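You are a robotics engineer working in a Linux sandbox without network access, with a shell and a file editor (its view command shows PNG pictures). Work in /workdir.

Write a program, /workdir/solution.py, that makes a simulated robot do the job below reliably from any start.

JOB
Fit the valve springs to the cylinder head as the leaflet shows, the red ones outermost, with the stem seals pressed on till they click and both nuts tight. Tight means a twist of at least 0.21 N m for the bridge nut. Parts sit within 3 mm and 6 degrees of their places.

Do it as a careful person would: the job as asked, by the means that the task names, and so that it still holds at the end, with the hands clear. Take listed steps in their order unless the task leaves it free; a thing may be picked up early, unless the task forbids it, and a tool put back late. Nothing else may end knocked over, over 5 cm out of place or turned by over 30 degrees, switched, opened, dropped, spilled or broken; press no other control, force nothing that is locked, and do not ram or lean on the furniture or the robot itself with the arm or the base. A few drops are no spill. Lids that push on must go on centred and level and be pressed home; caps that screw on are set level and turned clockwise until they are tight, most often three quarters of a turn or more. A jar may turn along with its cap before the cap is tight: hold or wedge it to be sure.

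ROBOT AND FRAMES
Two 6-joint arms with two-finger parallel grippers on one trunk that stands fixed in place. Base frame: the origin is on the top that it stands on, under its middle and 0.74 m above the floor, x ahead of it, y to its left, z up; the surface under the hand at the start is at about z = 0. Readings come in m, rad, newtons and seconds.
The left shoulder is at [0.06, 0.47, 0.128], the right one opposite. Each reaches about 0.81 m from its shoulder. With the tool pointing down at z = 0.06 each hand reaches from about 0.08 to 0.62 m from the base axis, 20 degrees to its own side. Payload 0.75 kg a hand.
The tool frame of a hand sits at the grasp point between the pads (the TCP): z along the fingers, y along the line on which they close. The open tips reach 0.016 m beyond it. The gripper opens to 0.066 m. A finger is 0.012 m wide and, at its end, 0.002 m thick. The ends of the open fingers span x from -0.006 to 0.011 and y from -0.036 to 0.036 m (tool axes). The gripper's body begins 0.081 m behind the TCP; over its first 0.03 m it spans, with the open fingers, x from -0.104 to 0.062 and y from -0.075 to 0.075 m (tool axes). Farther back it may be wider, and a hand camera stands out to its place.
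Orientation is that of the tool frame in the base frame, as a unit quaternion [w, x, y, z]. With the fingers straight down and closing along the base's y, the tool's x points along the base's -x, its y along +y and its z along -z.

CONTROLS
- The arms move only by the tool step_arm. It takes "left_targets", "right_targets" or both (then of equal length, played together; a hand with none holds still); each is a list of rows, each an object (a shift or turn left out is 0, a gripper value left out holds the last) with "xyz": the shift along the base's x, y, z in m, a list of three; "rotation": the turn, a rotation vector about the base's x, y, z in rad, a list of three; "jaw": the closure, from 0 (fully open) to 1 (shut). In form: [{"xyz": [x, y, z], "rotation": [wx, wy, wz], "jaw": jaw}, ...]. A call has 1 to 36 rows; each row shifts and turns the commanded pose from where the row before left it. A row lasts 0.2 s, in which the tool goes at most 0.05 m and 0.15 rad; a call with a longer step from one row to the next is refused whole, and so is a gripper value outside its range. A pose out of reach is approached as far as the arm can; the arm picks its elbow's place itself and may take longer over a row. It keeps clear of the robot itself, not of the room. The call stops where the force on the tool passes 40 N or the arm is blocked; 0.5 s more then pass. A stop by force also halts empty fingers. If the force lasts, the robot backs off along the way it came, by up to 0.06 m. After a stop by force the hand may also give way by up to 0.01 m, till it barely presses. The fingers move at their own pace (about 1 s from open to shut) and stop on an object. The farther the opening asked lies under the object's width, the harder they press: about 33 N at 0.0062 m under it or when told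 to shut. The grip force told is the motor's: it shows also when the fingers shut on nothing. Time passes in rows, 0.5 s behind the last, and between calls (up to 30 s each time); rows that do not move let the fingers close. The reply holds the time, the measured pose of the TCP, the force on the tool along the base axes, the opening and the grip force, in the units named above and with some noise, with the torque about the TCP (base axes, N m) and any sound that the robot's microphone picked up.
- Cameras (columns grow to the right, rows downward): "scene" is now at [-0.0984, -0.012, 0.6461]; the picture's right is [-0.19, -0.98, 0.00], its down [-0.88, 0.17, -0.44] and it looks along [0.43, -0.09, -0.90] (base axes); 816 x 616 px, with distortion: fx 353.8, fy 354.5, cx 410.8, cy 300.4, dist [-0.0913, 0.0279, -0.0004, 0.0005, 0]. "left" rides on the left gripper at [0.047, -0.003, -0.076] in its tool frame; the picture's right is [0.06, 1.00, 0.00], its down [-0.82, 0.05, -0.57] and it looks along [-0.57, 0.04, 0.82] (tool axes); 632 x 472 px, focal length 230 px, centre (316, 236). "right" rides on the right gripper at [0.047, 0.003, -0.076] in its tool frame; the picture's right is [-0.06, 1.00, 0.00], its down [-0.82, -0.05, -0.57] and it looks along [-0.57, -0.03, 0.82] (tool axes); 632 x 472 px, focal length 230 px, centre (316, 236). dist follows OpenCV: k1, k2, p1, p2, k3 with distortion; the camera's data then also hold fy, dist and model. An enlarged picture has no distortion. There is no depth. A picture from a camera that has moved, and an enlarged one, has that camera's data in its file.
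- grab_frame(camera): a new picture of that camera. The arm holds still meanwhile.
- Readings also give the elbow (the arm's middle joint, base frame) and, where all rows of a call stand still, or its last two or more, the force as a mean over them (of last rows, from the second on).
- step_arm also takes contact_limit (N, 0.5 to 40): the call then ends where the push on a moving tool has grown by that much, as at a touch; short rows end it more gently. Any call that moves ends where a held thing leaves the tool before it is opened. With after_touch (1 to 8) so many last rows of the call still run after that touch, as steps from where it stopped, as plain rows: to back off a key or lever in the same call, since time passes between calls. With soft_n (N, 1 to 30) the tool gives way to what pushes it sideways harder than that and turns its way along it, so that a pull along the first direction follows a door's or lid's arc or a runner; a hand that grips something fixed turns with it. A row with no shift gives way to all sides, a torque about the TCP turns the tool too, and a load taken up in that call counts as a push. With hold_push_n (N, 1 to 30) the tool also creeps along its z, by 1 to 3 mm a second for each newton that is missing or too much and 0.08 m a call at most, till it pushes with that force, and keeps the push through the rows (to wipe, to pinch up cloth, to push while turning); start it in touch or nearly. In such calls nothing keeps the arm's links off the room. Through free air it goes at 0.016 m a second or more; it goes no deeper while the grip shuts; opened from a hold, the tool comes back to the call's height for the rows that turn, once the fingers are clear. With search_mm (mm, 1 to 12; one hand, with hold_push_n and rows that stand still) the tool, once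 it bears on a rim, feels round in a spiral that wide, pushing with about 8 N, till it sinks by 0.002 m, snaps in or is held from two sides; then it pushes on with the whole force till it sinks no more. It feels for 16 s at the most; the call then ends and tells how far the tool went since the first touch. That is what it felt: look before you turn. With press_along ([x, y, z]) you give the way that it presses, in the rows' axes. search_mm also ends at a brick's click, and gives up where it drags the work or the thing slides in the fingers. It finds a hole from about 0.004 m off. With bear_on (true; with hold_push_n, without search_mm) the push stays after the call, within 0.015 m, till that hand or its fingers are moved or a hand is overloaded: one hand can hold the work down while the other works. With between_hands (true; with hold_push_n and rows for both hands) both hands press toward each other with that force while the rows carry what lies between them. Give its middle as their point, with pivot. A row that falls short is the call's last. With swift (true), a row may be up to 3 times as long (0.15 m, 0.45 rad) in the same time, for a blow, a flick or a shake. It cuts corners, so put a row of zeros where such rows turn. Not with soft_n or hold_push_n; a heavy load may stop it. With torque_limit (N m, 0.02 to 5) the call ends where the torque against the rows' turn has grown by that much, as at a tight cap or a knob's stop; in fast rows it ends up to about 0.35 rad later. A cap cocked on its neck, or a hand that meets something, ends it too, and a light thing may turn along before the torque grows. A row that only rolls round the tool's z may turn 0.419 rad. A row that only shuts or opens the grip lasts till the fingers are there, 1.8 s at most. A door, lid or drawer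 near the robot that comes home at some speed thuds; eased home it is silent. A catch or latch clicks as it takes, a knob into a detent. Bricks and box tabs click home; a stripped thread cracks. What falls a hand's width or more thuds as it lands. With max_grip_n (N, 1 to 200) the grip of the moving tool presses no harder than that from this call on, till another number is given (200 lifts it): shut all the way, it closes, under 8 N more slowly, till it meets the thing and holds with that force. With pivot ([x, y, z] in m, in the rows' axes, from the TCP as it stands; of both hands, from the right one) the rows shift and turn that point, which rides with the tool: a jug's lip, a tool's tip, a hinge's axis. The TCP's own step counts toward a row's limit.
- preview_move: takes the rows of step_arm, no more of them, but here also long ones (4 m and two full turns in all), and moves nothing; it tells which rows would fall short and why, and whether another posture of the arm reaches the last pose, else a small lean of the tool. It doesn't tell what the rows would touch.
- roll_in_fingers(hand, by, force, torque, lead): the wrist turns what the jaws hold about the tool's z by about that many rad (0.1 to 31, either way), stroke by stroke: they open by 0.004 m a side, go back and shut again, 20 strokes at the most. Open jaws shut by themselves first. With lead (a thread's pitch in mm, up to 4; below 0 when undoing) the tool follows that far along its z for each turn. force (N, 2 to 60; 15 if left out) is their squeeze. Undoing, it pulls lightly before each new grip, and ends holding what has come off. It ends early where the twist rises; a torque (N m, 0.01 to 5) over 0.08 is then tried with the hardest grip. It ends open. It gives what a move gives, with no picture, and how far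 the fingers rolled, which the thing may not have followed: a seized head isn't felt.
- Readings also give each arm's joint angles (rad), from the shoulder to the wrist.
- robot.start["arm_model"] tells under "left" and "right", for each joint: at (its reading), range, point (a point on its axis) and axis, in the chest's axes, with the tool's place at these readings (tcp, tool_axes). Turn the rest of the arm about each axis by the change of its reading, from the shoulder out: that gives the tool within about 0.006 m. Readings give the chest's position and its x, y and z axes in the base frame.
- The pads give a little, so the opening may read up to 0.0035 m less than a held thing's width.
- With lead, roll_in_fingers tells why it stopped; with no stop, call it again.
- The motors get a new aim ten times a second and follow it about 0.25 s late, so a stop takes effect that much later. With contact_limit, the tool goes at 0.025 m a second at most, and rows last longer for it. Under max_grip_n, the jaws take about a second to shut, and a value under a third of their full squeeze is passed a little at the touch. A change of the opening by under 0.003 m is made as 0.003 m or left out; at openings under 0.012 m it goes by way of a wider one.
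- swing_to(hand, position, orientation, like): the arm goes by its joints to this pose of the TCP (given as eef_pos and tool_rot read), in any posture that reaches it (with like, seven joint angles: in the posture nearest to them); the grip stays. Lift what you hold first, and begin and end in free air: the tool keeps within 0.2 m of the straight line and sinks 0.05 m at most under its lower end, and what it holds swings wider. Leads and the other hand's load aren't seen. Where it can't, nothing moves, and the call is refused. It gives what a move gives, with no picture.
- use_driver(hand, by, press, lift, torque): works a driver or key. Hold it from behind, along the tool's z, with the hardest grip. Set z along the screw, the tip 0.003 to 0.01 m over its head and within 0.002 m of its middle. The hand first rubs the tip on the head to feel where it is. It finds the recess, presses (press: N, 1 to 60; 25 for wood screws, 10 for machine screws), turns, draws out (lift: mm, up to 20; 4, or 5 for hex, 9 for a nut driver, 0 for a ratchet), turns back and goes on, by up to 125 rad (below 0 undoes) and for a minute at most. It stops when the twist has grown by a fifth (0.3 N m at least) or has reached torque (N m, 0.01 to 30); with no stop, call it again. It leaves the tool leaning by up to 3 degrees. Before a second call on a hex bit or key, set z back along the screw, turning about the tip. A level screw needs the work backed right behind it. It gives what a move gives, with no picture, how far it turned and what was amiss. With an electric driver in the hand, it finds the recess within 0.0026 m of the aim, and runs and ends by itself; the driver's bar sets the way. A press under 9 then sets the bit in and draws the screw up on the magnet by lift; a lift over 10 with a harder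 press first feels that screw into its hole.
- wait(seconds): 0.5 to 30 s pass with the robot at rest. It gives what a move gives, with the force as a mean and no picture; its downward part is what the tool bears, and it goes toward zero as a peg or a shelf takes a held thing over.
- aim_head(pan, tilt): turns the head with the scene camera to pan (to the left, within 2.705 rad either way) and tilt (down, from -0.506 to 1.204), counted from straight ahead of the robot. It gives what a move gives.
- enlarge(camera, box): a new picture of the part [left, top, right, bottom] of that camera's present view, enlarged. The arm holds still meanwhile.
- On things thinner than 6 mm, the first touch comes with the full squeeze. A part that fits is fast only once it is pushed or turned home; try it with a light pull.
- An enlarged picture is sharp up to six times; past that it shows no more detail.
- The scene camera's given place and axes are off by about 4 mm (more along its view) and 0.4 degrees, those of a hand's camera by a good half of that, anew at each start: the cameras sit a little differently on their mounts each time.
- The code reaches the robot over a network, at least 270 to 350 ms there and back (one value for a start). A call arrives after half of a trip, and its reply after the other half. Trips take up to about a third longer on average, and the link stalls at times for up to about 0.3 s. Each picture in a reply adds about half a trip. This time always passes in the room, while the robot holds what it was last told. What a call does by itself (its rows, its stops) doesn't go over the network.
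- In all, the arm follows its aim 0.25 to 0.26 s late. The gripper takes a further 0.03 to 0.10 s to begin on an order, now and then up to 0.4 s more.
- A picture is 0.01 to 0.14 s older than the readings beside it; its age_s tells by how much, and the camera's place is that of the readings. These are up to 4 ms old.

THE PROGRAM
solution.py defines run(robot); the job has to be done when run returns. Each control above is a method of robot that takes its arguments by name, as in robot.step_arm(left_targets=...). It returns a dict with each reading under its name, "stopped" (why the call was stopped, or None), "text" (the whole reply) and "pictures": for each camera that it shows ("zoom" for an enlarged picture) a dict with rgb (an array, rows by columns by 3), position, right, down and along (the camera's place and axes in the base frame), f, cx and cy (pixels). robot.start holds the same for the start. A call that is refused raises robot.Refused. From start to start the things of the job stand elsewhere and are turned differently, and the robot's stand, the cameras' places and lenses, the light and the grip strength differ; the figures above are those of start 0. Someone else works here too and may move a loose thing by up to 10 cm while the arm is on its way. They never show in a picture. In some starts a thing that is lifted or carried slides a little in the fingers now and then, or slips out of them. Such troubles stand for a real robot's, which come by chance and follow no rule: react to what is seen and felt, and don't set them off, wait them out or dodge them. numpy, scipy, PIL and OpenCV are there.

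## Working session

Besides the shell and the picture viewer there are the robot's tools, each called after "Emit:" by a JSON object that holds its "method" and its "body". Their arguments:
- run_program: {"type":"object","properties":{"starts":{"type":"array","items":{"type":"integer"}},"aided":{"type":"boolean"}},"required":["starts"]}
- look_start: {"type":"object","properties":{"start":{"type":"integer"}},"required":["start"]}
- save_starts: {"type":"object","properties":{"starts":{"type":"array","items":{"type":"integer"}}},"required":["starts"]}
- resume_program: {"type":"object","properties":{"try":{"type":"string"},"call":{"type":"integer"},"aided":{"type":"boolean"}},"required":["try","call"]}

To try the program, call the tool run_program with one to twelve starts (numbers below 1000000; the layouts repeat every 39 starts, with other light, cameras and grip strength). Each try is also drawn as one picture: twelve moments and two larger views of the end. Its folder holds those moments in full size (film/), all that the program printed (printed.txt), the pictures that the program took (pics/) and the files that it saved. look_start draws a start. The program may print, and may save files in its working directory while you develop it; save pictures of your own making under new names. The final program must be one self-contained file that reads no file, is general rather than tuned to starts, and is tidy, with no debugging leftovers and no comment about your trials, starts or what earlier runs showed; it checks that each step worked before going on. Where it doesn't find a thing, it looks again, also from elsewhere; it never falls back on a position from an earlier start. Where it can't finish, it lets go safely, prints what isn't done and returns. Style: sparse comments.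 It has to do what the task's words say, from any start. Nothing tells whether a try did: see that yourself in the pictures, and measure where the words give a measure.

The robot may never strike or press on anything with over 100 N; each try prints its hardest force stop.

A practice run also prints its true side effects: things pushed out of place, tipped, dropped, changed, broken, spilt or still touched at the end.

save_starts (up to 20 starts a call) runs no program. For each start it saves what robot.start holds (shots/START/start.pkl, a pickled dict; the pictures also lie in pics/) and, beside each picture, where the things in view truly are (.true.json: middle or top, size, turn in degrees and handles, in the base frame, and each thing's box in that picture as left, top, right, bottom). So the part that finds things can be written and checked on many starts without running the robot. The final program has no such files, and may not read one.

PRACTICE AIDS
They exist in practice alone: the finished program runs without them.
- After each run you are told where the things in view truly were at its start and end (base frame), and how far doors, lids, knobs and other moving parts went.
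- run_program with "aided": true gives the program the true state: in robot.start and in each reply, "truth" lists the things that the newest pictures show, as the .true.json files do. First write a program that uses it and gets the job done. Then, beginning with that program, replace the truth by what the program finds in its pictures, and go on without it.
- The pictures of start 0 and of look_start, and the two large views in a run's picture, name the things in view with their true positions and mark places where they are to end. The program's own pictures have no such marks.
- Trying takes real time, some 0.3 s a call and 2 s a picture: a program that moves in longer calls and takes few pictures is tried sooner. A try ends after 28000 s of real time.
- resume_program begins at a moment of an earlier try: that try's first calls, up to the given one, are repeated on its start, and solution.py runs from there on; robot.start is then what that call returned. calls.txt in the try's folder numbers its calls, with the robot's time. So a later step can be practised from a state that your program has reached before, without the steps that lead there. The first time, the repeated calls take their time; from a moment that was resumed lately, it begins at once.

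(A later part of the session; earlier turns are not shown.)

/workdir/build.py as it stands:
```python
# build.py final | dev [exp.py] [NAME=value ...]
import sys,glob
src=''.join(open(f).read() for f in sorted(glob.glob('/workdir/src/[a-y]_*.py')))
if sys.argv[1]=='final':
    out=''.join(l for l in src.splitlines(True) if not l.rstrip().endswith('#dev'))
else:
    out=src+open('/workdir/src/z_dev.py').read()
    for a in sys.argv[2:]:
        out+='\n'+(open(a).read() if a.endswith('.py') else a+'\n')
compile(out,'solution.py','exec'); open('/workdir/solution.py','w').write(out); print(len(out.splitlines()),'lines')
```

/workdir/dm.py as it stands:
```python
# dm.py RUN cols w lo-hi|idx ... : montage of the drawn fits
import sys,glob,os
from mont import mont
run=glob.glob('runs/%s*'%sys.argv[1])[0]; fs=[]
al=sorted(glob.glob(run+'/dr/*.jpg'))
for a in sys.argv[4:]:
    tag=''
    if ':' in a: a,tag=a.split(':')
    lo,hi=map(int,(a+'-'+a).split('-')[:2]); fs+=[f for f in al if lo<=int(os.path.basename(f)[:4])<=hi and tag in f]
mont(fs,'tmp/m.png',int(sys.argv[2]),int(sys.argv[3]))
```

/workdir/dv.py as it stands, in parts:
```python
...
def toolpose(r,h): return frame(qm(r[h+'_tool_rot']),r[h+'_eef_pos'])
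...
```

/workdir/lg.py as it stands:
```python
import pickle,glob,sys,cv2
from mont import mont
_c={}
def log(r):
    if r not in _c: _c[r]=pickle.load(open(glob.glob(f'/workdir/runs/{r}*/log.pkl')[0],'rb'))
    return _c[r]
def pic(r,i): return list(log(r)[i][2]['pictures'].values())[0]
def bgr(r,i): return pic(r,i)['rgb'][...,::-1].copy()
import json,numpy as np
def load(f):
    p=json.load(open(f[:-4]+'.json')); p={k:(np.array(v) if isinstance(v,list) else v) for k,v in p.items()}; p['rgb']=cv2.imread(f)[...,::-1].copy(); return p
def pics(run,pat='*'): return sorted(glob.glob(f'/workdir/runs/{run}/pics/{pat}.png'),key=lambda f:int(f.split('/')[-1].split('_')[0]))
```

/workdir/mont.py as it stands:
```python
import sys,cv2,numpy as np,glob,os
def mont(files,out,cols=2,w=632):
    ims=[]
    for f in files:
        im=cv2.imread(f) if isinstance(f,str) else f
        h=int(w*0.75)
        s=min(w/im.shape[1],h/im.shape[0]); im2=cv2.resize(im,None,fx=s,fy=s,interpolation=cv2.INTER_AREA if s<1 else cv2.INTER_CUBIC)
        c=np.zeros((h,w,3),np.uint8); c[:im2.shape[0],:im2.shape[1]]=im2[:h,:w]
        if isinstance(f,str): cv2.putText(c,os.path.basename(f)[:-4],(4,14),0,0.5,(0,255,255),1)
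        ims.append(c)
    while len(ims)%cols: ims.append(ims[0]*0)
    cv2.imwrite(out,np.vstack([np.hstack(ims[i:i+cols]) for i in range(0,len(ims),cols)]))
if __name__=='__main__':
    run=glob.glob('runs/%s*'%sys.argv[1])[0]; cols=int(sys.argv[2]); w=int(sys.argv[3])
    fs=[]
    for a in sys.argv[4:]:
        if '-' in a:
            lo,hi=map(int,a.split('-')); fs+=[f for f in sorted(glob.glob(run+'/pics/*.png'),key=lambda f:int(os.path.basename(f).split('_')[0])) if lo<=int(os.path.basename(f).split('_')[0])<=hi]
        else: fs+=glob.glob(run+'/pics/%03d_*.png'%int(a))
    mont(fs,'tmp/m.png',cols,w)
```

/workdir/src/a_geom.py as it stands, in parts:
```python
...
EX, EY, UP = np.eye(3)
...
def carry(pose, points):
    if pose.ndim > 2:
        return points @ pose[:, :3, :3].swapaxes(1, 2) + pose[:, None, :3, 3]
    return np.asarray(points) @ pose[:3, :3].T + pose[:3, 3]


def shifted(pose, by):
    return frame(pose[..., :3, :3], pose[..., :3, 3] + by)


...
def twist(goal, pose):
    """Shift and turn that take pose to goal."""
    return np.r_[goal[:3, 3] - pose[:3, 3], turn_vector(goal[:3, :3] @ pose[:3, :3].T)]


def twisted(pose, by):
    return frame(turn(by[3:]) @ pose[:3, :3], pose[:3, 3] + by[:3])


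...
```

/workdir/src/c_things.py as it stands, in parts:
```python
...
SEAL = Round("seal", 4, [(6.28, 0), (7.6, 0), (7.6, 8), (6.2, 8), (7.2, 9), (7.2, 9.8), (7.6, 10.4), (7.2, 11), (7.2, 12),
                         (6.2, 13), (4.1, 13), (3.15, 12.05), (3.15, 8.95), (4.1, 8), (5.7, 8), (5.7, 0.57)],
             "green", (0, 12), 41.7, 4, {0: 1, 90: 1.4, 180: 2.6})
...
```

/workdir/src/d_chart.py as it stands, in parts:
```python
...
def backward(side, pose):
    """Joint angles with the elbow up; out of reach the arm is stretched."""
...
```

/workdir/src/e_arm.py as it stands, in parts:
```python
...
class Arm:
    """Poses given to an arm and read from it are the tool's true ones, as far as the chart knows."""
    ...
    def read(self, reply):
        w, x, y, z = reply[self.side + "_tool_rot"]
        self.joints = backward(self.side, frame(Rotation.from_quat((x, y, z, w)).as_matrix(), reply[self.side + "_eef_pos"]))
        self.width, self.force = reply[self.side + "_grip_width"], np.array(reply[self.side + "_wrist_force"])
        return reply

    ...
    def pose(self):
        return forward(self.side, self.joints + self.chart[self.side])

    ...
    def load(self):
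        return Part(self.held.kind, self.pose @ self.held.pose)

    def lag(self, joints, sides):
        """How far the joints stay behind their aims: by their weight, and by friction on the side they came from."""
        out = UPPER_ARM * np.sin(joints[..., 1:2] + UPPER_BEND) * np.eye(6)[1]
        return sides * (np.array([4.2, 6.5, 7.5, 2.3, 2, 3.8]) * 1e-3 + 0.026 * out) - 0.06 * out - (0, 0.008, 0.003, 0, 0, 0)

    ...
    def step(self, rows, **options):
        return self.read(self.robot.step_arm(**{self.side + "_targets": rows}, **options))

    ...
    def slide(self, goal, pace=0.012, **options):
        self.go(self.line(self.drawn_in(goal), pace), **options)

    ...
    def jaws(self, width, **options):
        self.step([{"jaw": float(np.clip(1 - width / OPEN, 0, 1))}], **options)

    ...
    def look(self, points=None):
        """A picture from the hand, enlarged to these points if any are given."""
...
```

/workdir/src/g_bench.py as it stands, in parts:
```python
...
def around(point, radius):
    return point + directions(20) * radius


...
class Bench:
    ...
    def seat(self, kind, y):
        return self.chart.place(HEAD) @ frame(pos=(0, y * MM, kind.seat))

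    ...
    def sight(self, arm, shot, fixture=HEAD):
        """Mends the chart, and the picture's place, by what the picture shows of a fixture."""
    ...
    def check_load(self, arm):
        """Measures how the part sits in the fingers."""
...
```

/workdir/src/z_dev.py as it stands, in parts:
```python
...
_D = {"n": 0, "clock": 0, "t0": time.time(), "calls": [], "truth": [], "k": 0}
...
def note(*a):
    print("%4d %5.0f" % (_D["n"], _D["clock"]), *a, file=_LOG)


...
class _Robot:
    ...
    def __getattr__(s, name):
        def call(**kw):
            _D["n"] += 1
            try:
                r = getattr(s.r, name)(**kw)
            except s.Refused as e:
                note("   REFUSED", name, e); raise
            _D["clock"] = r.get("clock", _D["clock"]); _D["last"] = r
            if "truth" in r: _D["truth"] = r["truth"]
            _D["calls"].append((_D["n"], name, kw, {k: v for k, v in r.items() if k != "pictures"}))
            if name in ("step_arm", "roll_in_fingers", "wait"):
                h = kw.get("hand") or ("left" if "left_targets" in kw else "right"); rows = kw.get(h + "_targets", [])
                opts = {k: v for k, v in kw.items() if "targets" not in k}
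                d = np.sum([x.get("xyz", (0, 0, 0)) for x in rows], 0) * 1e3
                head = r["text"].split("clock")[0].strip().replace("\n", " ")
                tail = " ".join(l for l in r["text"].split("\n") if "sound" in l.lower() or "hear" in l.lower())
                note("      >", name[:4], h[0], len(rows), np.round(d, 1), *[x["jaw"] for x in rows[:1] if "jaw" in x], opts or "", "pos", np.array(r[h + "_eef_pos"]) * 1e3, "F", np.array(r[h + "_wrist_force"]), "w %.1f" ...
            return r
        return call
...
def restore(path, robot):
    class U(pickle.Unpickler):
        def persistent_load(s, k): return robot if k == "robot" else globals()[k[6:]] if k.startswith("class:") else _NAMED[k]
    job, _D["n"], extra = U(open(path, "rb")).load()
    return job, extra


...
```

```bash
cd /workdir && sed -n '/checkpoint prep/,$p' runs/014_start1/log.txt | cut -c1-250; ./py dm.py 014_start1 4 440 38-68
```

```text
  29    49 === checkpoint prep call 29 real 54
  30    66       > step l 15 [ -91.1  304.3 -152.6]  pos [238.3 330.5  60.6] F [ 1.7 -2.5 -1.2] w 35.9   
  31    66   sight spring board 0.53 0.03 [ 1.3  -0.37  1.28 -0.09  0.51  0.24]
  32    66   recheck seal 0.38 [268.2 314.1 7.1] t1 moved [-0.02  0.69  0.2 ]
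  32    66   grip seal tilt 1 lean 8 [ 0.93  0.   12.8 ] cost 0.3 [ 0.  3. inf inf]
  33    70       > step l 1 [0. 0. 0.] 0.5878787878787879  pos [237.2 331.2  60.1] F [ 1.4 -1.6 -1.4] w 27.0   
  34    73       > step l 11 [ 22.5 -18.9 -28.5]  pos [263.  312.3  35.2] F [1.1 0.9 2.4] w 27.0   
  35    73   recheck seal 0.46 [267.8 314.0 7.3] t1 moved [-0.47 -0.1   0.2 ]
  36    75       > step l 3 [  2.7   2.4 -14.6]  pos [265.5 313.5  20.1] F [-0.1  0.3  1.4] w 27.0   
  37    76       > step l 2 [-0.8 -3.   3.9]  pos [264.8 313.8  19.6] F [ 2.5 -1.  -1.4] w 27.0   
  38    77       > step l 2 [ 3.3 -3.3  2.1]  pos [264.2 312.   20.8] F [-1.2  1.4 -1.3] w 27.0   
  38    77   miss [ 0.23  1.06 -0.41  1.72  1.19  3.2 ]
  39    79       > step l 1 [0. 0. 0.] 1.0  pos [264.2 311.6  21. ] F [-0.6  0.5  0.6] w 14.1   
  39    79   closed 14.1 force [-0.6  0.5  0.6]
  40    81       > step l 7 [-0.6 -1.1 31.9]  pos [263.2 311.   50.6] F [-0.4  0.4 -3.1] w 14.1   
  41    81   recheck seal 0.44 [268.1 312.7 37.3] t1 moved [ 0.56 -0.01  0.2 ]
  41    81   held [ 0.3  -0.02 13.18] [-0.15  0.   -0.99] width 14.1
  41    81 === checkpoint took call 41 real 73
  41    81 fitting [0.02]
  42    86       > step l 20 [  53.7 -331.9  105.6]  pos [323.1 -23.7 155.5] F [0.4 0.8 0.7] w 14.1   
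  43    86   sight head 0.69 0.03 [-0.46  0.19  0.89 -0.15 -0.02 -0.07]
  44    86   recheck seal 0.39 [325.9 -24.5 138.8] t0 moved [ 0.05 -0.08 -0.41]
  44    86   held [ 0.24 -0.02 13.49] [-0.15  0.   -0.99] width 14.1
  45    89       > step l 3 [-0.9  5.2 -5.8]  pos [322.1 -18.5 137.7] F [ 4.9 -7.2  0.9] w 14.1   
  46    90       > step l 2 [ 1.9 -3.5 -6.8]  pos [322.2 -19.9 139.8] F [-3.2  8.2 -2. ] w 14.1   
  47    90   sight head 0.71 0.03 [-0.51  0.27  0.26 -0.12  0.19 -0.04]
  48    90   recheck seal 0.39 [325.4 -20.7 123.0] t0 moved [ 0.01 -0.14 -0.02]
  48    90   held [ 0.23 -0.03 13.53] [-0.15  0.   -0.99] width 14.1
  49    93       > step l 2 [-1.7  1.5  7.5]  pos [322.8 -20.7 138.5] F [ 2.5 -5.5  1.2] w 14.1   
  50    94       > step l 2 [0.4 0.3 2. ]  pos [322.  -21.  137.5] F [ 2.2 -5.1 -1. ] w 14.1   
  51    95       > step l 2 [ 1.8 -0.9  5. ]  pos [322.3 -21.2 141.6] F [ 0.2  0.6 -2.6] w 14.1   
  51    95 === checkpoint hover call 51 real 86
  51    95 MISS foot [ 0.04 -0.43 46.18] axis [0. 0. 1.]
  52    95   sight head 0.70 0.03 [-0.26  0.06  0.3  -0.14  0.08 -0.01]
  53    95   recheck seal 0.37 [325.3 -22.2 125.4] t0 moved [ 0.04 -0.12  0.28]
  53    95   held [ 0.25 -0.03 13.49] [-0.15 -0.   -0.99] width 14.1
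  53    95 MISS foot [ 0.42 -0.23 46.93] axis [-0.  0.  1.]
  54    99       > step l 7 [ -0.5   1.6 -22.9]  pos [322.2 -20.3 128. ] F [ 1.2 -2.4  0.6] w 14.1   
  54    99 MISS foot [-0.01  0.61 32.51] axis [-0. -0.  1.]
  55    99   sight head 0.71 0.03 [-0.13  0.08 -0.11 -0.08  0.01 -0.02]
  56    99   recheck seal 0.32 [324.6 -20.8 111.1] t0 moved [-0.13  0.04  0.06]
  56    99   held [ 0.25  0.04 13.49] [-0.15 -0.   -0.99] width 14.1
  56    99 MISS foot [-0.3   1.12 32.58] axis [ 0.   -0.01  1.  ]
  57   103       > step l 4 [-0.  -0.6 -6.8]  pos [321.9 -21.2 125.8] F [ 0.5 -0.7  0.9] w 14.1   
  57   103 MISS foot [-0.27 -0.33 30.34] axis [ 0. -0.  1.]
  58   103   sight head 0.72 0.03 [ 0.09  0.06  0.24 -0.08  0.06  0.  ]
  59   103   recheck seal 0.29 [324.8 -21.8 108.8] t0 moved [ 0.01 -0.   -0.14]
  59   103   held [ 0.24  0.04 13.52] [-0.15 -0.   -0.99] width 14.1
  59   103 MISS foot [-0.08  0.08 30.26] axis [ 0. -0.  1.]
  60   107       > step l 9 [  0.4   0.3 -19.7]  pos [321.9 -20.6 108. ] F [ 1.5 -4.   1.7] w 14.1   
  60   107 MISS foot [-0.46  0.16 12.38] axis [0. 0. 1.]
  61   107   sight head 0.73 0.03 [ 0.09 -0.07 -0.16 -0.12  0.09 -0.  ]
  62   107   recheck seal 0.19 [324.9 -21.4 90.6] t0 moved [ 0.02 -0.01 -0.13]
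  62   107   held [ 0.23  0.06 13.56] [-0.15 -0.   -0.99] width 14.1
  62   107 MISS foot [ 0.02  0.42 12.13] axis [-0.  0.  1.]
  62   107 === checkpoint low call 62 real 106
  63   112       > step l 15 [0. 0. 0.] {'hold_push_n': 20.0, 'press_along': [0, 0, -1]} pos [322.4 -21.3 101.7] F [-3.7  6.3 21.1] w 14.1   
  63   112 clock: 112.3
left_eef_pos: [0.3224, -0.0213, 0.1017]
left_tool_rot: [0.069, 0.452, 0.887, -0.069]
left_wrist_force: [-3.7, 6.3, 21.1]
left_mean force: [-1.72, 3.41, 16.74]
left_torque: [0.23, 0.11, -0.07]
left_grip_width: 0.0141
left_grip_force: 33.5
left_joint angles: [1.068, 0.614, 0.0, 1.094, 0.038, 1.241, 0.115]
left_elbow: [0.1669, 0.2761, 0.3389]
right_eef_pos: [0.2478, -0.4639, 0.2986]
right_tool_rot: [-0.003, 0.01, 1.0, 0.018]
right_wrist_force: [0.7, -0.1, 0.3]
right_mean force: [0.05, 0.17, 0.04]
right_torque: [-0.01, -0.02, -0.02]
right_grip_width: 0.0359
right_grip_force: 0.1
right_joint angles: [-0.005, -0.527, 0.0, 1.826, 0.037, 1.852, 0.024]
right_elbow: [-0.0399, -0.4689, 0.4168]
left joints allow a turn about the tool's z of: [3.142, -2.793]
chest position: [-0.0001, -0.0001, 0.1281]
chest axes: [[1.0, 0.0, 0.0002], [0.0, 1.0, 0.0], [-0.0002, 0.0, 1.0]]
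head pan, tilt: [0.002, 0.949]
  63   112 MISS foot [ 0.15 -1.26  6.2 ] axis [-0.02  0.03  1.  ]
  64   112   sight head 0.73 0.03 [-0.27 -0.26 -0.25  0.    0.03 -0.04]
  65   112   recheck seal 0.17 [325.0 -22.4 85.1] t1 moved [-0.16  0.18  0.27]
  65   112   held [ 0.41  0.03 13.16] [-0.2   0.01 -0.98] width 14.1
  65   112 MISS foot [-0.04 -0.49  6.63] axis [ 0.02 -0.01  1.  ]
  66   115       > step l 1 [0. 0. 0.] 0.6060606060606061  pos [320.2 -22.7  92.5] F [-2.7  2.8 12.2] w 26.3   
  67   118       > step l 8 [-2.  -3.5 53. ]  pos [318.2 -21.1 114.5] F [ 0.   0.6 -2.1] w 26.3   
  68   118 end real 118 cpu 24
```

View /workdir/tmp/m.png

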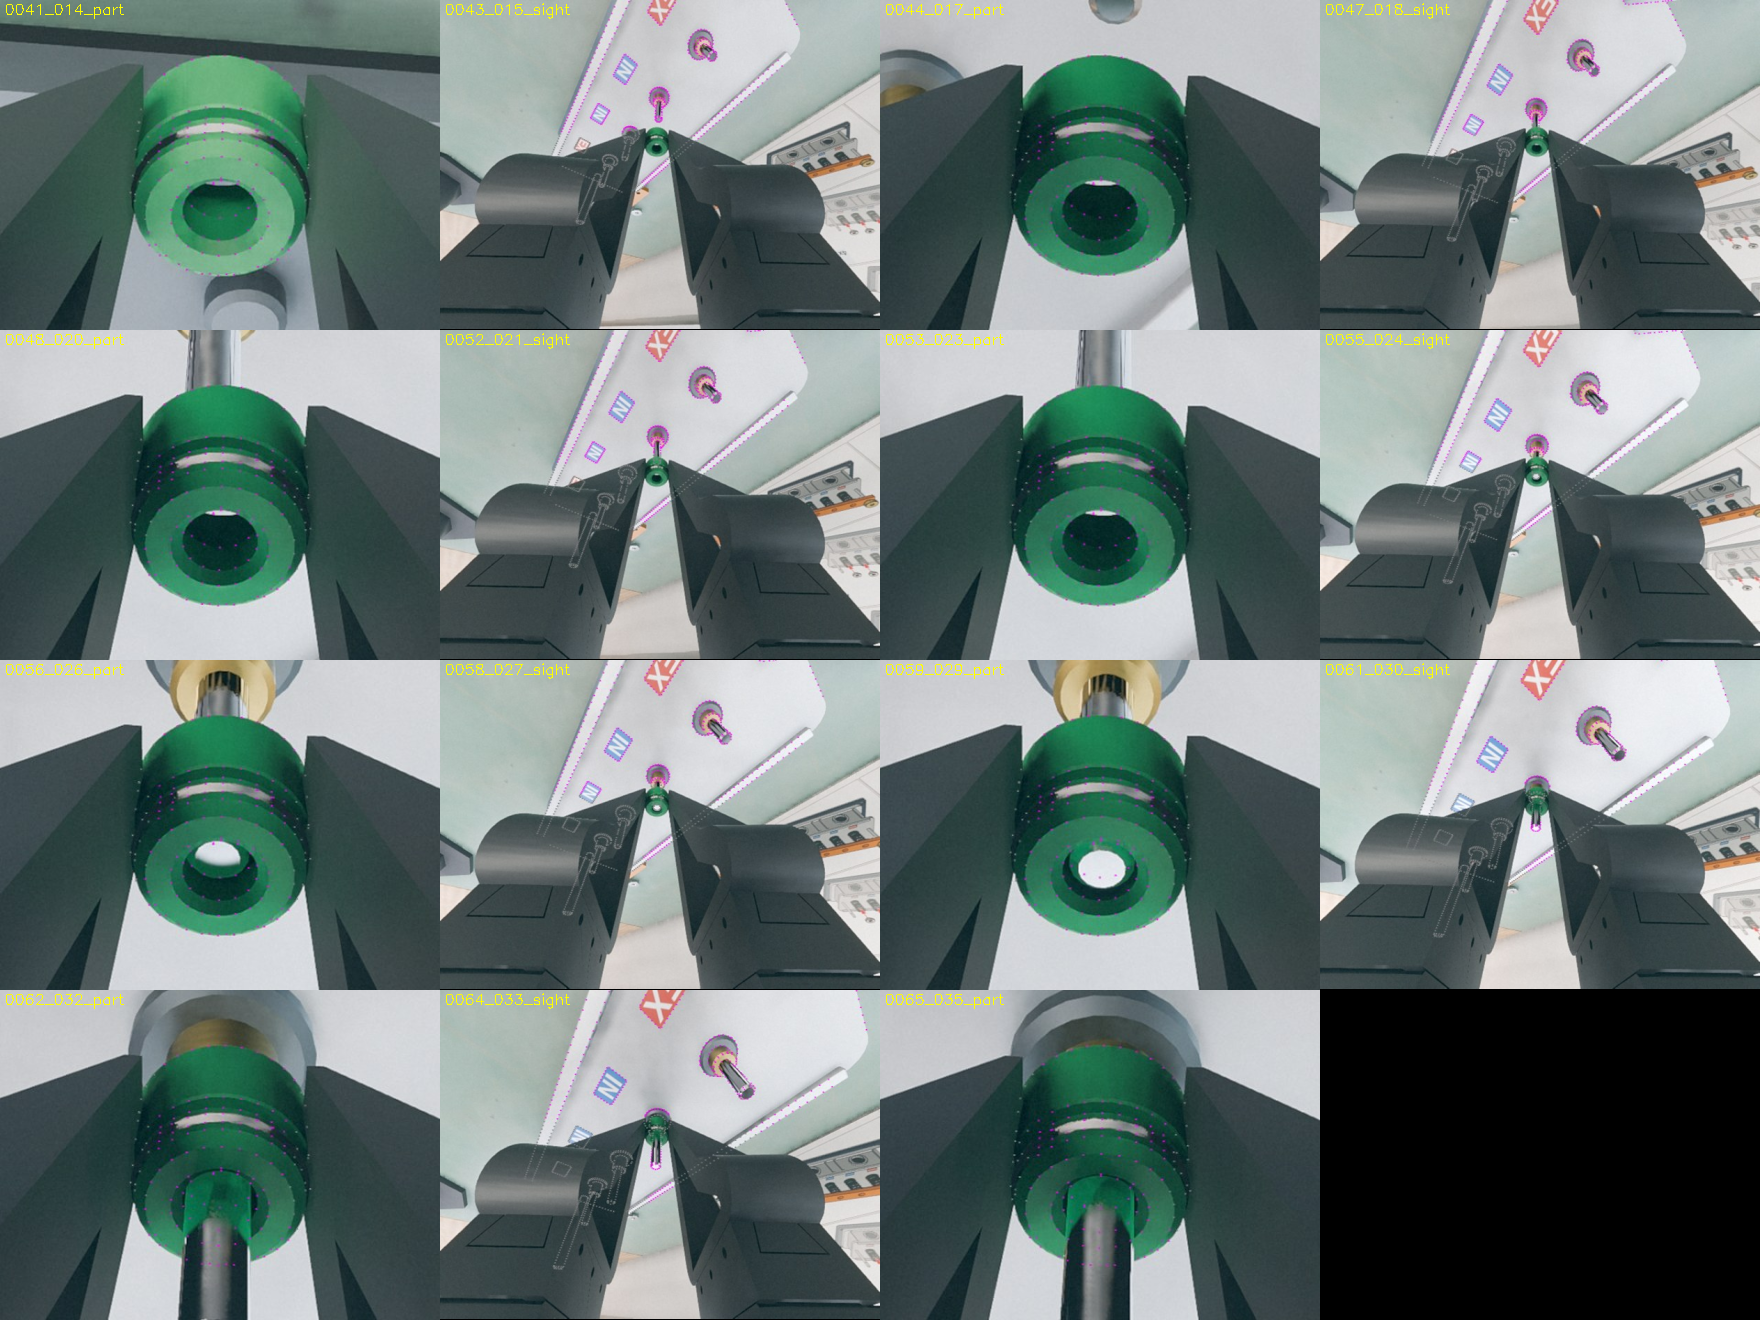

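```bash
cd /workdir && cat > tmp/t10.py <<'EOF'
from dv import *
run=glob.glob('runs/%s'%sys.argv[1])[0]; h=sys.argv[2]; calls=pickle.load(open(run+'/calls.pkl','rb')); s=int(run.split('start')[1])
st=pickle.load(open(f'shots/{s}/start.pkl','rb')); cmd=toolpose(st,h); q0=backward(h,cmd); cq0=q0
arm=Arm.__new__(Arm)
for n,name,kw,r in calls:
    if name!='step_arm' or h+'_targets' not in kw: continue
    qs=[]
    for row in kw[h+'_targets']: cmd=twisted(cmd,np.r_[row.get('xyz',(0,0,0)),row.get('rotation',(0,0,0))])
    q=backward(h,toolpose(r,h)); cq=backward(h,cmd)
    if n>=int(sys.argv[3]): print(n,'dcmd',np.round((cq-cq0)*1e3).clip(-99,99).astype(int),'dq',np.round((q-q0)*1e3).clip(-99,99).astype(int),'lag-sag',np.round((cq-q-arm.lag(q,0))*1e3,1),'band',np.round((arm.lag(q,1)-arm.lag(q,0))*1e3)[1],np.array(r[h+'_wrist_force']))
    q0,cq0=q,cq
EOF
./py tmp/t10.py 014_start1 left 20; ./py tmp/t10.py 014_start6 left 40;
```

```text
22 dcmd [-99  99 -99   0   2   4] dq [-99  99 -99  -2   9  -2] lag-sag [-14.5   6.   25.   17.8 -17.7  -3.7] band 12.0 [ 0.9 -0.3  0.5]
23 dcmd [0 0 0 0 0 0] dq [-1  1  4  1  0  0] lag-sag [-13.9   4.6  21.3  16.3 -18.   -3.5] band 12.0 [-1.6  2.9 -2. ]
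26 dcmd [-28  31  82 -49 -95 -99] dq [-36   7  99 -37 -99 -99] lag-sag [ -6.8  29.1 -13.9   4.2   7.4  -4. ] band 12.0 [-2.4  5.1 -0.1]
28 dcmd [ 97  -5 -71  -6  43  99] dq [ 95  25 -99 -23  71  99] lag-sag [ -4.1  -0.4  25.5  21.9 -21.6   4.6] band 12.0 [ 1.6 -4.3  2.8]
30 dcmd [ 99 -99  99  -6 -99 -99] dq [ 99 -99  99   0 -99 -99] lag-sag [ -6.7  20.2   6.5  16.  -23.1 -25.7] band 6.0 [ 1.7 -2.5 -1.2]
33 dcmd [0 0 0 0 0 0] dq [ 3 -5  7 -4 -5  1] lag-sag [ -9.3  25.4  -0.6  20.2 -18.4 -26.4] band 6.0 [ 1.4 -1.6 -1.4]
34 dcmd [-80  99  12  99 -99 -99] dq [-85  99  12  99 -99 -99] lag-sag [ -4.6  40.9  -0.7   5.6 -12.3 -11. ] band 7.0 [1.1 0.9 2.4]
36 dcmd [ 15  48  15   4 -59   0] dq [ 11  52  12   3 -57   0] lag-sag [ -0.7  37.7   1.8   7.1 -14.4 -11.4] band 7.0 [-0.1  0.3  1.4]
37 dcmd [-11 -17   3   0  -2   3] dq [  1  -4   8  -2 -11   4] lag-sag [-12.6  24.9  -3.4   9.5  -5.8 -13.1] band 7.0 [ 2.5 -1.  -1.4]
38 dcmd [ -3   7 -17   2   9  -4] dq [-8 -1 -5  3  7 -4] lag-sag [ -7.   32.6 -16.1   9.   -3.9 -12.6] band 7.0 [-1.2  1.4 -1.3]
39 dcmd [0 0 0 0 0 0] dq [ 0 -1  0 -2 -1  2] lag-sag [ -7.   33.2 -15.9  11.4  -3.4 -14.4] band 7.0 [-0.6  0.5  0.6]
40 dcmd [  3 -92 -42 -25  99  34] dq [ -4 -83 -44 -11  99  11] lag-sag [ -0.7  22.8 -13.9  -2.5  -6.8   8.8] band 7.0 [-0.4  0.4 -3.1]
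42 dcmd [-99  99 -99 -92  99  99] dq [-99  99 -99 -99  99  99] lag-sag [-9.1 21.   0.2 14.1 -3.1 -3.6] band 12.0 [0.4 0.8 0.7]
45 dcmd [ -1 -39  89  11 -61 -23] dq [ -1 -21  95  10 -66 -10] lag-sag [ -9.7   2.5  -5.9  15.9   1.5 -16.7] band 12.0 [ 4.9 -7.2  0.9]
46 dcmd [  2  28 -28  -6   9  -2] dq [ -1   5 -16  -1   9  -5] lag-sag [ -6.9  25.7 -17.7  10.8   1.2 -13.8] band 12.0 [-3.2  8.2 -2. ]
49 dcmd [ -1 -25  19  -1 -10   8] dq [ 0  2  1 -1 -6  1] lag-sag [-8.2 -0.9  0.9  9.9 -3.2 -6.6] band 12.0 [ 2.5 -5.5  1.2]
50 dcmd [ 1 -3 -1 -1  1 -3] dq [ 0 -1  6 -5 -5  1] lag-sag [-7.  -2.7 -5.8 13.5  2.7 -9.8] band 12.0 [ 2.2 -5.1 -1. ]
51 dcmd [  0  -1 -13   6   4  -1] dq [ 0 -3 -9  1  7  0] lag-sag [ -7.3  -1.7 -10.   19.3  -0.5 -10.9] band 12.0 [ 0.2  0.6 -2.6]
54 dcmd [  2  16  46  -3 -35   2] dq [ -1   1  43   4 -39   0] lag-sag [-4.9 12.7 -6.6 12.3  3.5 -9.2] band 12.0 [ 1.2 -2.4  0.6]
57 dcmd [  0   2  19  -3 -22  -2] dq [ 0  1  6 -3 -9 -1] lag-sag [-4.4 13.8  6.8 12.9 -9.5 -9.9] band 12.0 [ 0.5 -0.7  0.9]
60 dcmd [  0  12  45   3 -49  -3] dq [  1   1  59  -1 -62  -2] lag-sag [ -5.2  24.9  -7.5  16.2   3.7 -10.7] band 12.0 [ 1.5 -4.   1.7]
63 dcmd [0 0 0 0 0 0] dq [ -1 -22  64   1 -77  -1] lag-sag [ -4.5  46.7 -71.4  14.7  80.7  -9.4] band 12.0 [-3.7  6.3 21.1]
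66 dcmd [0 0 0 0 0 0] dq [ -5  12   9   0 -14   0] lag-sag [  0.3  34.8 -80.3  14.5  94.6  -9.7] band 12.0 [-2.7  2.8 12.2]
67 dcmd [ -6 -53 -76  -1  66   6] dq [  0 -26 -28  -4  49   8] lag-sag [  -5.2    7.  -128.    17.7  111.2  -11.7] band 12.0 [ 0.   0.6 -2.1]
40 dcmd [0 0 0 0 0 0] dq [ 1  0  0 -3  2  3] lag-sag [-2.7 11.4 -3.1  9.7  2.7 -9.7] band 10.0 [ 1.6 -1.7 -0.6]
41 dcmd [ -3 -56 -48  -1  94   5] dq [  0 -56 -33   1  91   0] lag-sag [ -6.3  10.7 -18.6   7.8   6.1  -5.5] band 9.0 [ 0.4 -0.2 -2.2]
43 dcmd [-99  99 -99  13  99  51] dq [-99  99 -99  14  99  44] lag-sag [ -7.9  33.1 -25.8   6.6  10.7   2.3] band 13.0 [-4.5  7.4 -3.2]
46 dcmd [  2 -39  91  -7 -67 -11] dq [  0  -6  69  -4 -61  -7] lag-sag [-5.6  0.6 -4.8  3.1  3.9 -2.2] band 13.0 [ 4.3 -9.7  1.7]
47 dcmd [ 6 -4  3 -2 -1 10] dq [ 0 -9 14  0 -9  6] lag-sag [  0.7   5.8 -15.9   1.4  11.8   1.9] band 13.0 [ 4.  -9.2  0.9]
50 dcmd [  0  29 -21  -5   9  -8] dq [  0   3  -8 -10   7   0] lag-sag [  0.3  32.7 -29.3   6.6  13.8  -6.2] band 13.0 [-4.1  8.4 -2.1]
51 dcmd [ 2  1  3  7 -2  0] dq [ 0  2 -5  7  2  1] lag-sag [  2.1  31.4 -21.    6.5  10.1  -7.2] band 13.0 [-3.   7.4 -1.3]
54 dcmd [ -3 -26  46  -5 -35  -1] dq [  1   0  27  -4 -27  -3] lag-sag [-1.5  5.7 -1.8  6.1  2.6 -5.3] band 13.0 [ 3.5 -6.   1. ]
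57 dcmd [  0  -3  38   2 -33   4] dq [  0  -3  34   1 -33   0] lag-sag [-1.8  5.4  1.6  7.5  2.1 -0.7] band 13.0 [ 2.8 -6.9  2.1]
60 dcmd [  2  28  39  -5 -38   2] dq [  3   1  48  -4 -47  -1] lag-sag [-2.4 32.  -8.   6.  11.   1.8] band 13.0 [ 0.2 -1.4  2.5]
63 dcmd [0 0 0 0 0 0] dq [  0 -21  64   0 -72   5] lag-sag [ -2.6  53.1 -72.    6.2  83.2  -2.8] band 13.0 [-1.2  1.9 21.3]
66 dcmd [0 0 0 0 0 0] dq [  4  12  12   1 -12  -1] lag-sag [ -7.1  41.4 -83.9   5.7  95.2  -2. ] band 13.0 [ 1.1 -1.1 14.2]
67 dcmd [  4 -27 -89   0  79   1] dq [  0 -23 -40  -1  60   1] lag-sag [  -2.6   37.  -132.8    6.   114.6   -1.8] band 13.0 [-1.5  2.2 -0.6]
```

```bash
cd /workdir && cat > tmp/t11.py <<'EOF'
from dv import *
run=glob.glob('runs/%s'%sys.argv[1])[0]; h=sys.argv[2]; calls=pickle.load(open(run+'/calls.pkl','rb')); s=int(run.split('start')[1])
st=pickle.load(open(f'shots/{s}/start.pkl','rb')); cmd=toolpose(st,h)
for n,name,kw,r in calls:
    if name!='step_arm' or h+'_targets' not in kw: continue
    for row in kw[h+'_targets']: cmd=twisted(cmd,np.r_[row.get('xyz',(0,0,0)),row.get('rotation',(0,0,0))])
    j=np.array(r[h+'_joint angles'])
    if n>=int(sys.argv[3]) and n<63: print(n,len(kw[h+'_targets']),'err',np.round(twist(toolpose(r,h),cmd)*1e3,1),'joints',j[[0,1,3,4,5,6]],np.round(backward(h,toolpose(r,h)),3))
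EOF
./py tmp/t11.py 014_start1 left 33;  ls runs/00[5-9]* -d; sed -n 1,60p an2.py | head -30
```

```text
33 1 err [ -3.6   1.    3.5 -12.7  11.7  -6.1] joints [ 0.614 -0.257  2.445  0.068  0.96  -0.103] [-0.615 -0.257  2.446 -0.068  0.959  0.101]
34 11 err [ -0.3   1.    7.1 -12.  -10.5  -1.8] joints [ 0.7   -0.157  2.457 -0.075  0.735  0.789] [-0.7   -0.157  2.458  0.076  0.735 -0.79 ]
36 3 err [-0.5 -0.2  6.7 -9.8 -7.3 -4.6] joints [ 0.688 -0.106  2.471 -0.077  0.675  0.785] [-0.689 -0.105  2.47   0.078  0.678 -0.79 ]
37 2 err [-0.4  3.1  2.3 -5.3  1.2  6.7] joints [ 0.688 -0.11   2.478 -0.075  0.667  0.784] [-0.688 -0.109  2.478  0.076  0.667 -0.785]
38 2 err [-4.3  4.7  1.4 -3.2  3.6  1.1] joints [ 0.698 -0.11   2.473 -0.08   0.675  0.791] [-0.696 -0.11   2.473  0.079  0.674 -0.789]
39 1 err [-4.3  4.3  1.6 -5.2  3.5  1. ] joints [ 0.698 -0.11   2.473 -0.079  0.675  0.791] [-0.696 -0.111  2.473  0.076  0.674 -0.788]
40 7 err [-4.7  4.8 -0.6  6.5  5.6  8.2] joints [ 0.7   -0.195  2.429 -0.065  0.801  0.777] [-0.7   -0.194  2.429  0.065  0.802 -0.777]
42 20 err [ 1.5  2.  -1.3 -0.8 14.9  4.4] joints [1.066 0.649 0.848 0.044 1.487 0.098] [-1.066  0.651  0.846 -0.044  1.489 -0.097]
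45 3 err [  1.5   2.  -13.4  16.4  24.   -7. ] joints [1.066 0.632 0.939 0.035 1.424 0.105] [-1.066  0.63   0.941 -0.034  1.423 -0.107]
46 2 err [-0.3  4.1 -4.4  9.  14.7 -6.9] joints [1.066 0.637 0.922 0.037 1.436 0.112] [-1.067  0.636  0.925 -0.035  1.432 -0.112]
49 2 err [  2.    1.8 -13.3  20.   21.    1.4] joints [1.066 0.639 0.925 0.037 1.428 0.112] [-1.066  0.638  0.926 -0.036  1.426 -0.111]
50 2 err [  0.8   1.2 -16.3  20.7  24.9  -2.9] joints [1.066 0.637 0.93  0.04  1.422 0.112] [-1.066  0.636  0.931 -0.041  1.422 -0.111]
51 2 err [ -0.7   1.8 -17.2  23.5  32.7  -4.1] joints [1.066 0.635 0.918 0.04  1.433 0.112] [-1.066  0.634  0.923 -0.04   1.428 -0.111]
54 7 err [-0.3  1.2 -7.9  7.6 16.6 -3.8] joints [1.066 0.635 0.965 0.037 1.389 0.112] [-1.067  0.635  0.965 -0.036  1.39  -0.111]
57 4 err [-0.6  0.9 -3.3  6.1 16.3 -5.2] joints [1.066 0.635 0.972 0.04  1.379 0.112] [-1.067  0.636  0.971 -0.039  1.38  -0.112]
60 9 err [-0.9  1.2 -1.4 -4.2 14.1 -3.8] joints [1.066 0.637 1.031 0.038 1.316 0.115] [-1.066  0.637  1.03  -0.04   1.318 -0.114]
runs/005_start0
runs/006_start0
runs/007_start0
runs/007_start1
runs/007_start2
runs/007_start3
runs/008_start0
runs/009_start0
import pickle,glob,numpy as np
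np.set_printoptions(suppress=True,linewidth=220,precision=1)
for f in sorted(glob.glob('runs/*/id.pkl')):
    O=pickle.load(open(f,'rb')); print(f, np.mean([o[-1] for o in O]))
    for i in range(0,len(O),5):
        u=np.array([o[2]-o[3] for o in O[i+1:i+5]])*1000*[1,1,-1,1,1,1]
        print(O[i][0][0],'q',np.round(O[i][2],1),'d',(u[0]+u[2]-u[1]-u[3])/4,'sag',u.mean(0)*[1,1,-1,1,1,1],'rep',np.abs(np.r_[u[0]-u[2],u[1]-u[3]]).reshape(2,6).max(0))
```

```bash
cd /workdir && python3 - <<'EOF'
p='src/z_dev.py'; s=open(p).read()
s=s.replace('''                tail = " ".join(l for l in r["text"].split("\\n") if "sound" in l.lower() or "hear" in l.lower())
''','''                tail = {k: v for k, v in r.items() if not k.startswith(("left", "right", "chest", "head ")) and k not in ("text", "pictures", "truth", "stopped", "clock")} or ""
                tail = (tail, r["text"].split("head pan, tilt")[-1].split("\\n", 1)[1:]) if tail or "\\n" in r["text"].split("head pan, tilt")[-1].strip() else ""
''')
open(p,'w').write(s)
EOF
cat > exp/common.py <<'EOF'
def miss(job, arm, y):
    k = arm.held.kind
    note("MISS foot", (carry(arm.load.pose, -UP * k.top * np.sign(arm.load.pose[2, 2])) - job.seat(k, y)[:3, 3] + UP * k.seat) * 1e3, "axis", arm.load.pose[:3, 2])
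def truth(name):
    note("TRUTH", [(t["centre"], t["tilt"]) for t in _D["truth"] if name in t["name"]])
EOF
cat > exp/e3.py <<'EOF'
def experiment(robot):
    job, x = restore("/workdir/runs/014_start1/cp_low.pkl", robot); arm = job.arms[0]; y = x["y"]
    for f in (12., 24., 30.):
        r = arm.step([{}] * 15, hold_push_n=f, press_along=[0, 0, -1]); note(r["left_mean force"])
        job.sight(arm, arm.look()); job.check_load(arm); miss(job, arm, y); truth("seal")
    r = arm.step([{}] * 12, hold_push_n=1.0, press_along=[0, 0, -1])
    arm.jaws(0.026); arm.aim = arm.joints + arm.lag(arm.joints, 0)
    arm.slide(shifted(arm.pose, UP * 0.05)); arm.look(around(job.seat(SEAL, y)[:3, 3], 0.03)); truth("seal")
EOF
./py build.py dev exp/common.py exp/e3.py
```

```text
1584 lines
```

Emit:
{"method": "resume_program", "body": {"try": "014_start1", "call": 62, "aided": true}}

```text
start 1: the program ran to its end; ended at 132 s after 13 calls; force stops 0; side effects: none; picture: runs/015_start1/film.png
truly, at the start (base frame, m): red valve spring middle [0.426, 0.19, 0.013], turned -90.0 degrees; spring retainer middle [0.478, -0.315, 0.005], turned 137.0 degrees; blue valve spring middle [0.356, 0.183, 0.034], turned -107.0 degrees; spring retainer middle [0.368, -0.219, 0.008], turned -65.0 degrees; blue valve spring middle [0.289, 0.195, 0.034], turned 177.0 degrees; spring retainer middle [0.29, -0.316, 0.019], turned 171.0 degrees; red valve spring middle [0.344, 0.134, 0.034], turned 1.0 degrees; spring retainer middle [0.302, -0.472, 0.019], turned -23.0 degrees; spring bridge middle [0.424, -0.335, 0.019], turned -90.0 degrees; stem seal middle [0.405, 0.145, 0.007], turned -50.0 degrees; stem seal middle [0.33, 0.268, 0.021], turned 100.0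 degrees; stem seal middle [0.268, 0.311, 0.007], turned 12.0 degrees; stem seal middle [0.307, 0.101, 0.007], turned -104.0 degrees; bridge nut middle [0.253, -0.504, 0.008], turned -17.0 degrees; bridge nut middle [0.363, -0.441, 0.022], turned 130.0 degrees; twin head middle [0.325, -0.05, 0.071], turned -90.0 degrees
truly, at the end (base frame, m): red valve spring middle [0.426, 0.19, 0.013], turned -90.0 degrees; spring retainer middle [0.478, -0.315, 0.005], turned 137.0 degrees; blue valve spring middle [0.356, 0.183, 0.034], turned -107.0 degrees; spring retainer middle [0.368, -0.219, 0.008], turned -65.0 degrees; blue valve spring middle [0.289, 0.195, 0.034], turned 177.0 degrees; spring retainer middle [0.29, -0.316, 0.019], turned 171.0 degrees; red valve spring middle [0.344, 0.134, 0.034], turned 1.0 degrees; spring retainer middle [0.302, -0.472, 0.019], turned -23.0 degrees; spring bridge middle [0.424, -0.335, 0.019], turned -90.0 degrees; stem seal middle [0.405, 0.145, 0.007], turned -50.0 degrees; stem seal middle [0.33, 0.268, 0.021], turned 100.0 degrees; stem seal middle [0.325, -0.025, 0.085], turned -52.0 degrees; stem seal middle [0.307, 0.101, 0.007], turned -104.0 degrees; bridge nut middle [0.253, -0.504, 0.008], turned -17.0 degrees; bridge nut middle [0.363, -0.441, 0.022], turned 130.0 degrees; twin head middle [0.325, -0.05, 0.071], turned -90.0 degrees
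```

```bash
cd /workdir && cat runs/015*/log.txt | cut -c1-330
```

```text
  63   112       > step l 15 [0. 0. 0.] {'hold_push_n': 12.0, 'press_along': [0, 0, -1]} pos [322.1 -21.3 102.3] F [-0.2  0.3 13.6] w 14.1   
  63   112 [0.02, -0.23, 11.54]
  64   112   sight head 0.71 0.03 [ 0.09 -0.31 -0.09 -0.06  0.06  0.02]
  65   112   recheck seal 0.18 [325.1 -22.3 85.4] t0 moved [0.02 0.05 0.09]
  65   112   held [ 0.26  0.1  13.47] [-0.17  0.   -0.99] width 14.1
  65   112 MISS foot [ 0.18 -0.53  6.94] axis [0. 0. 1.]
  65   112 TRUTH [([0.405, 0.145, 0.007], 0), ([0.33, 0.268, 0.021], 0), ([0.325, -0.025, 0.086], 1), ([0.307, 0.101, 0.007], 90)]
  66   118       > step l 15 [0. 0. 0.] {'hold_push_n': 24.0, 'press_along': [0, 0, -1]} pos [322.9 -22.1  97.6] F [-4.6  6.4 24.3] w 14.1   ({'heard': 'snap'}, ['heard: snap'])
  66   118 [-3.19, 6.69, 22.47]
  67   118   sight head 0.72 0.03 [-0.06 -0.19 -0.21 -0.01 -0.   -0.02]
  68   118   recheck seal 0.22 [324.9 -21.9 84.5] t1 moved [-1.11  1.49  3.39]
  68   118   held [1.56 0.03 9.66] [-0.22 -0.   -0.98] width 14.1
  68   118 MISS foot [-0.1   0.04  5.97] axis [ 0.02 -0.02  1.  ]
  68   118 TRUTH [([0.405, 0.145, 0.007], 0), ([0.33, 0.268, 0.021], 0), ([0.325, -0.025, 0.085], 1), ([0.307, 0.101, 0.007], 90)]
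  69   123       > step l 15 [0. 0. 0.] {'hold_push_n': 30.0, 'press_along': [0, 0, -1]} pos [323.7 -23.1  95.4] F [-5.3  8.5 33. ] w 14.1   
  69   123 [-4.74, 8.88, 30.59]
  70   123   sight head 0.69 0.03 [-0.12 -0.19 -0.21  0.17 -0.03 -0.02]
  71   123   recheck seal 0.24 [324.8 -21.9 84.5] t1 moved [-0.68  0.94  2.16]
  71   123   held [2.27 0.01 7.32] [-0.22 -0.01 -0.98] width 14.1
  71   123 MISS foot [-0.16 -0.01  5.97] axis [ 0.01 -0.01  1.  ]
  71   123 TRUTH [([0.405, 0.145, 0.007], 0), ([0.33, 0.268, 0.021], 0), ([0.325, -0.025, 0.085], 0), ([0.307, 0.101, 0.007], 90)]
  72   128       > step l 12 [0. 0. 0.] {'hold_push_n': 1.0, 'press_along': [0, 0, -1]} pos [323.8 -23.3  95.7] F [ 0.3 -1.8  3.2] w 14.1   
  73   129       > step l 1 [0. 0. 0.] 0.6060606060606061  pos [323.4 -20.7  92.5] F [ 1.  -1.2  5.4] w 25.9   
  74   132       > step l 8 [-0.8  0.4 59.2]  pos [321.6 -17.7 132.1] F [-1.   1.1 -2.6] w 25.9   
  75   132 TRUTH [([0.405, 0.145, 0.007], 0), ([0.33, 0.268, 0.021], 0), ([0.325, -0.025, 0.085], 0), ([0.307, 0.101, 0.007], 90)]
  75   132 end real 100 cpu 3
```

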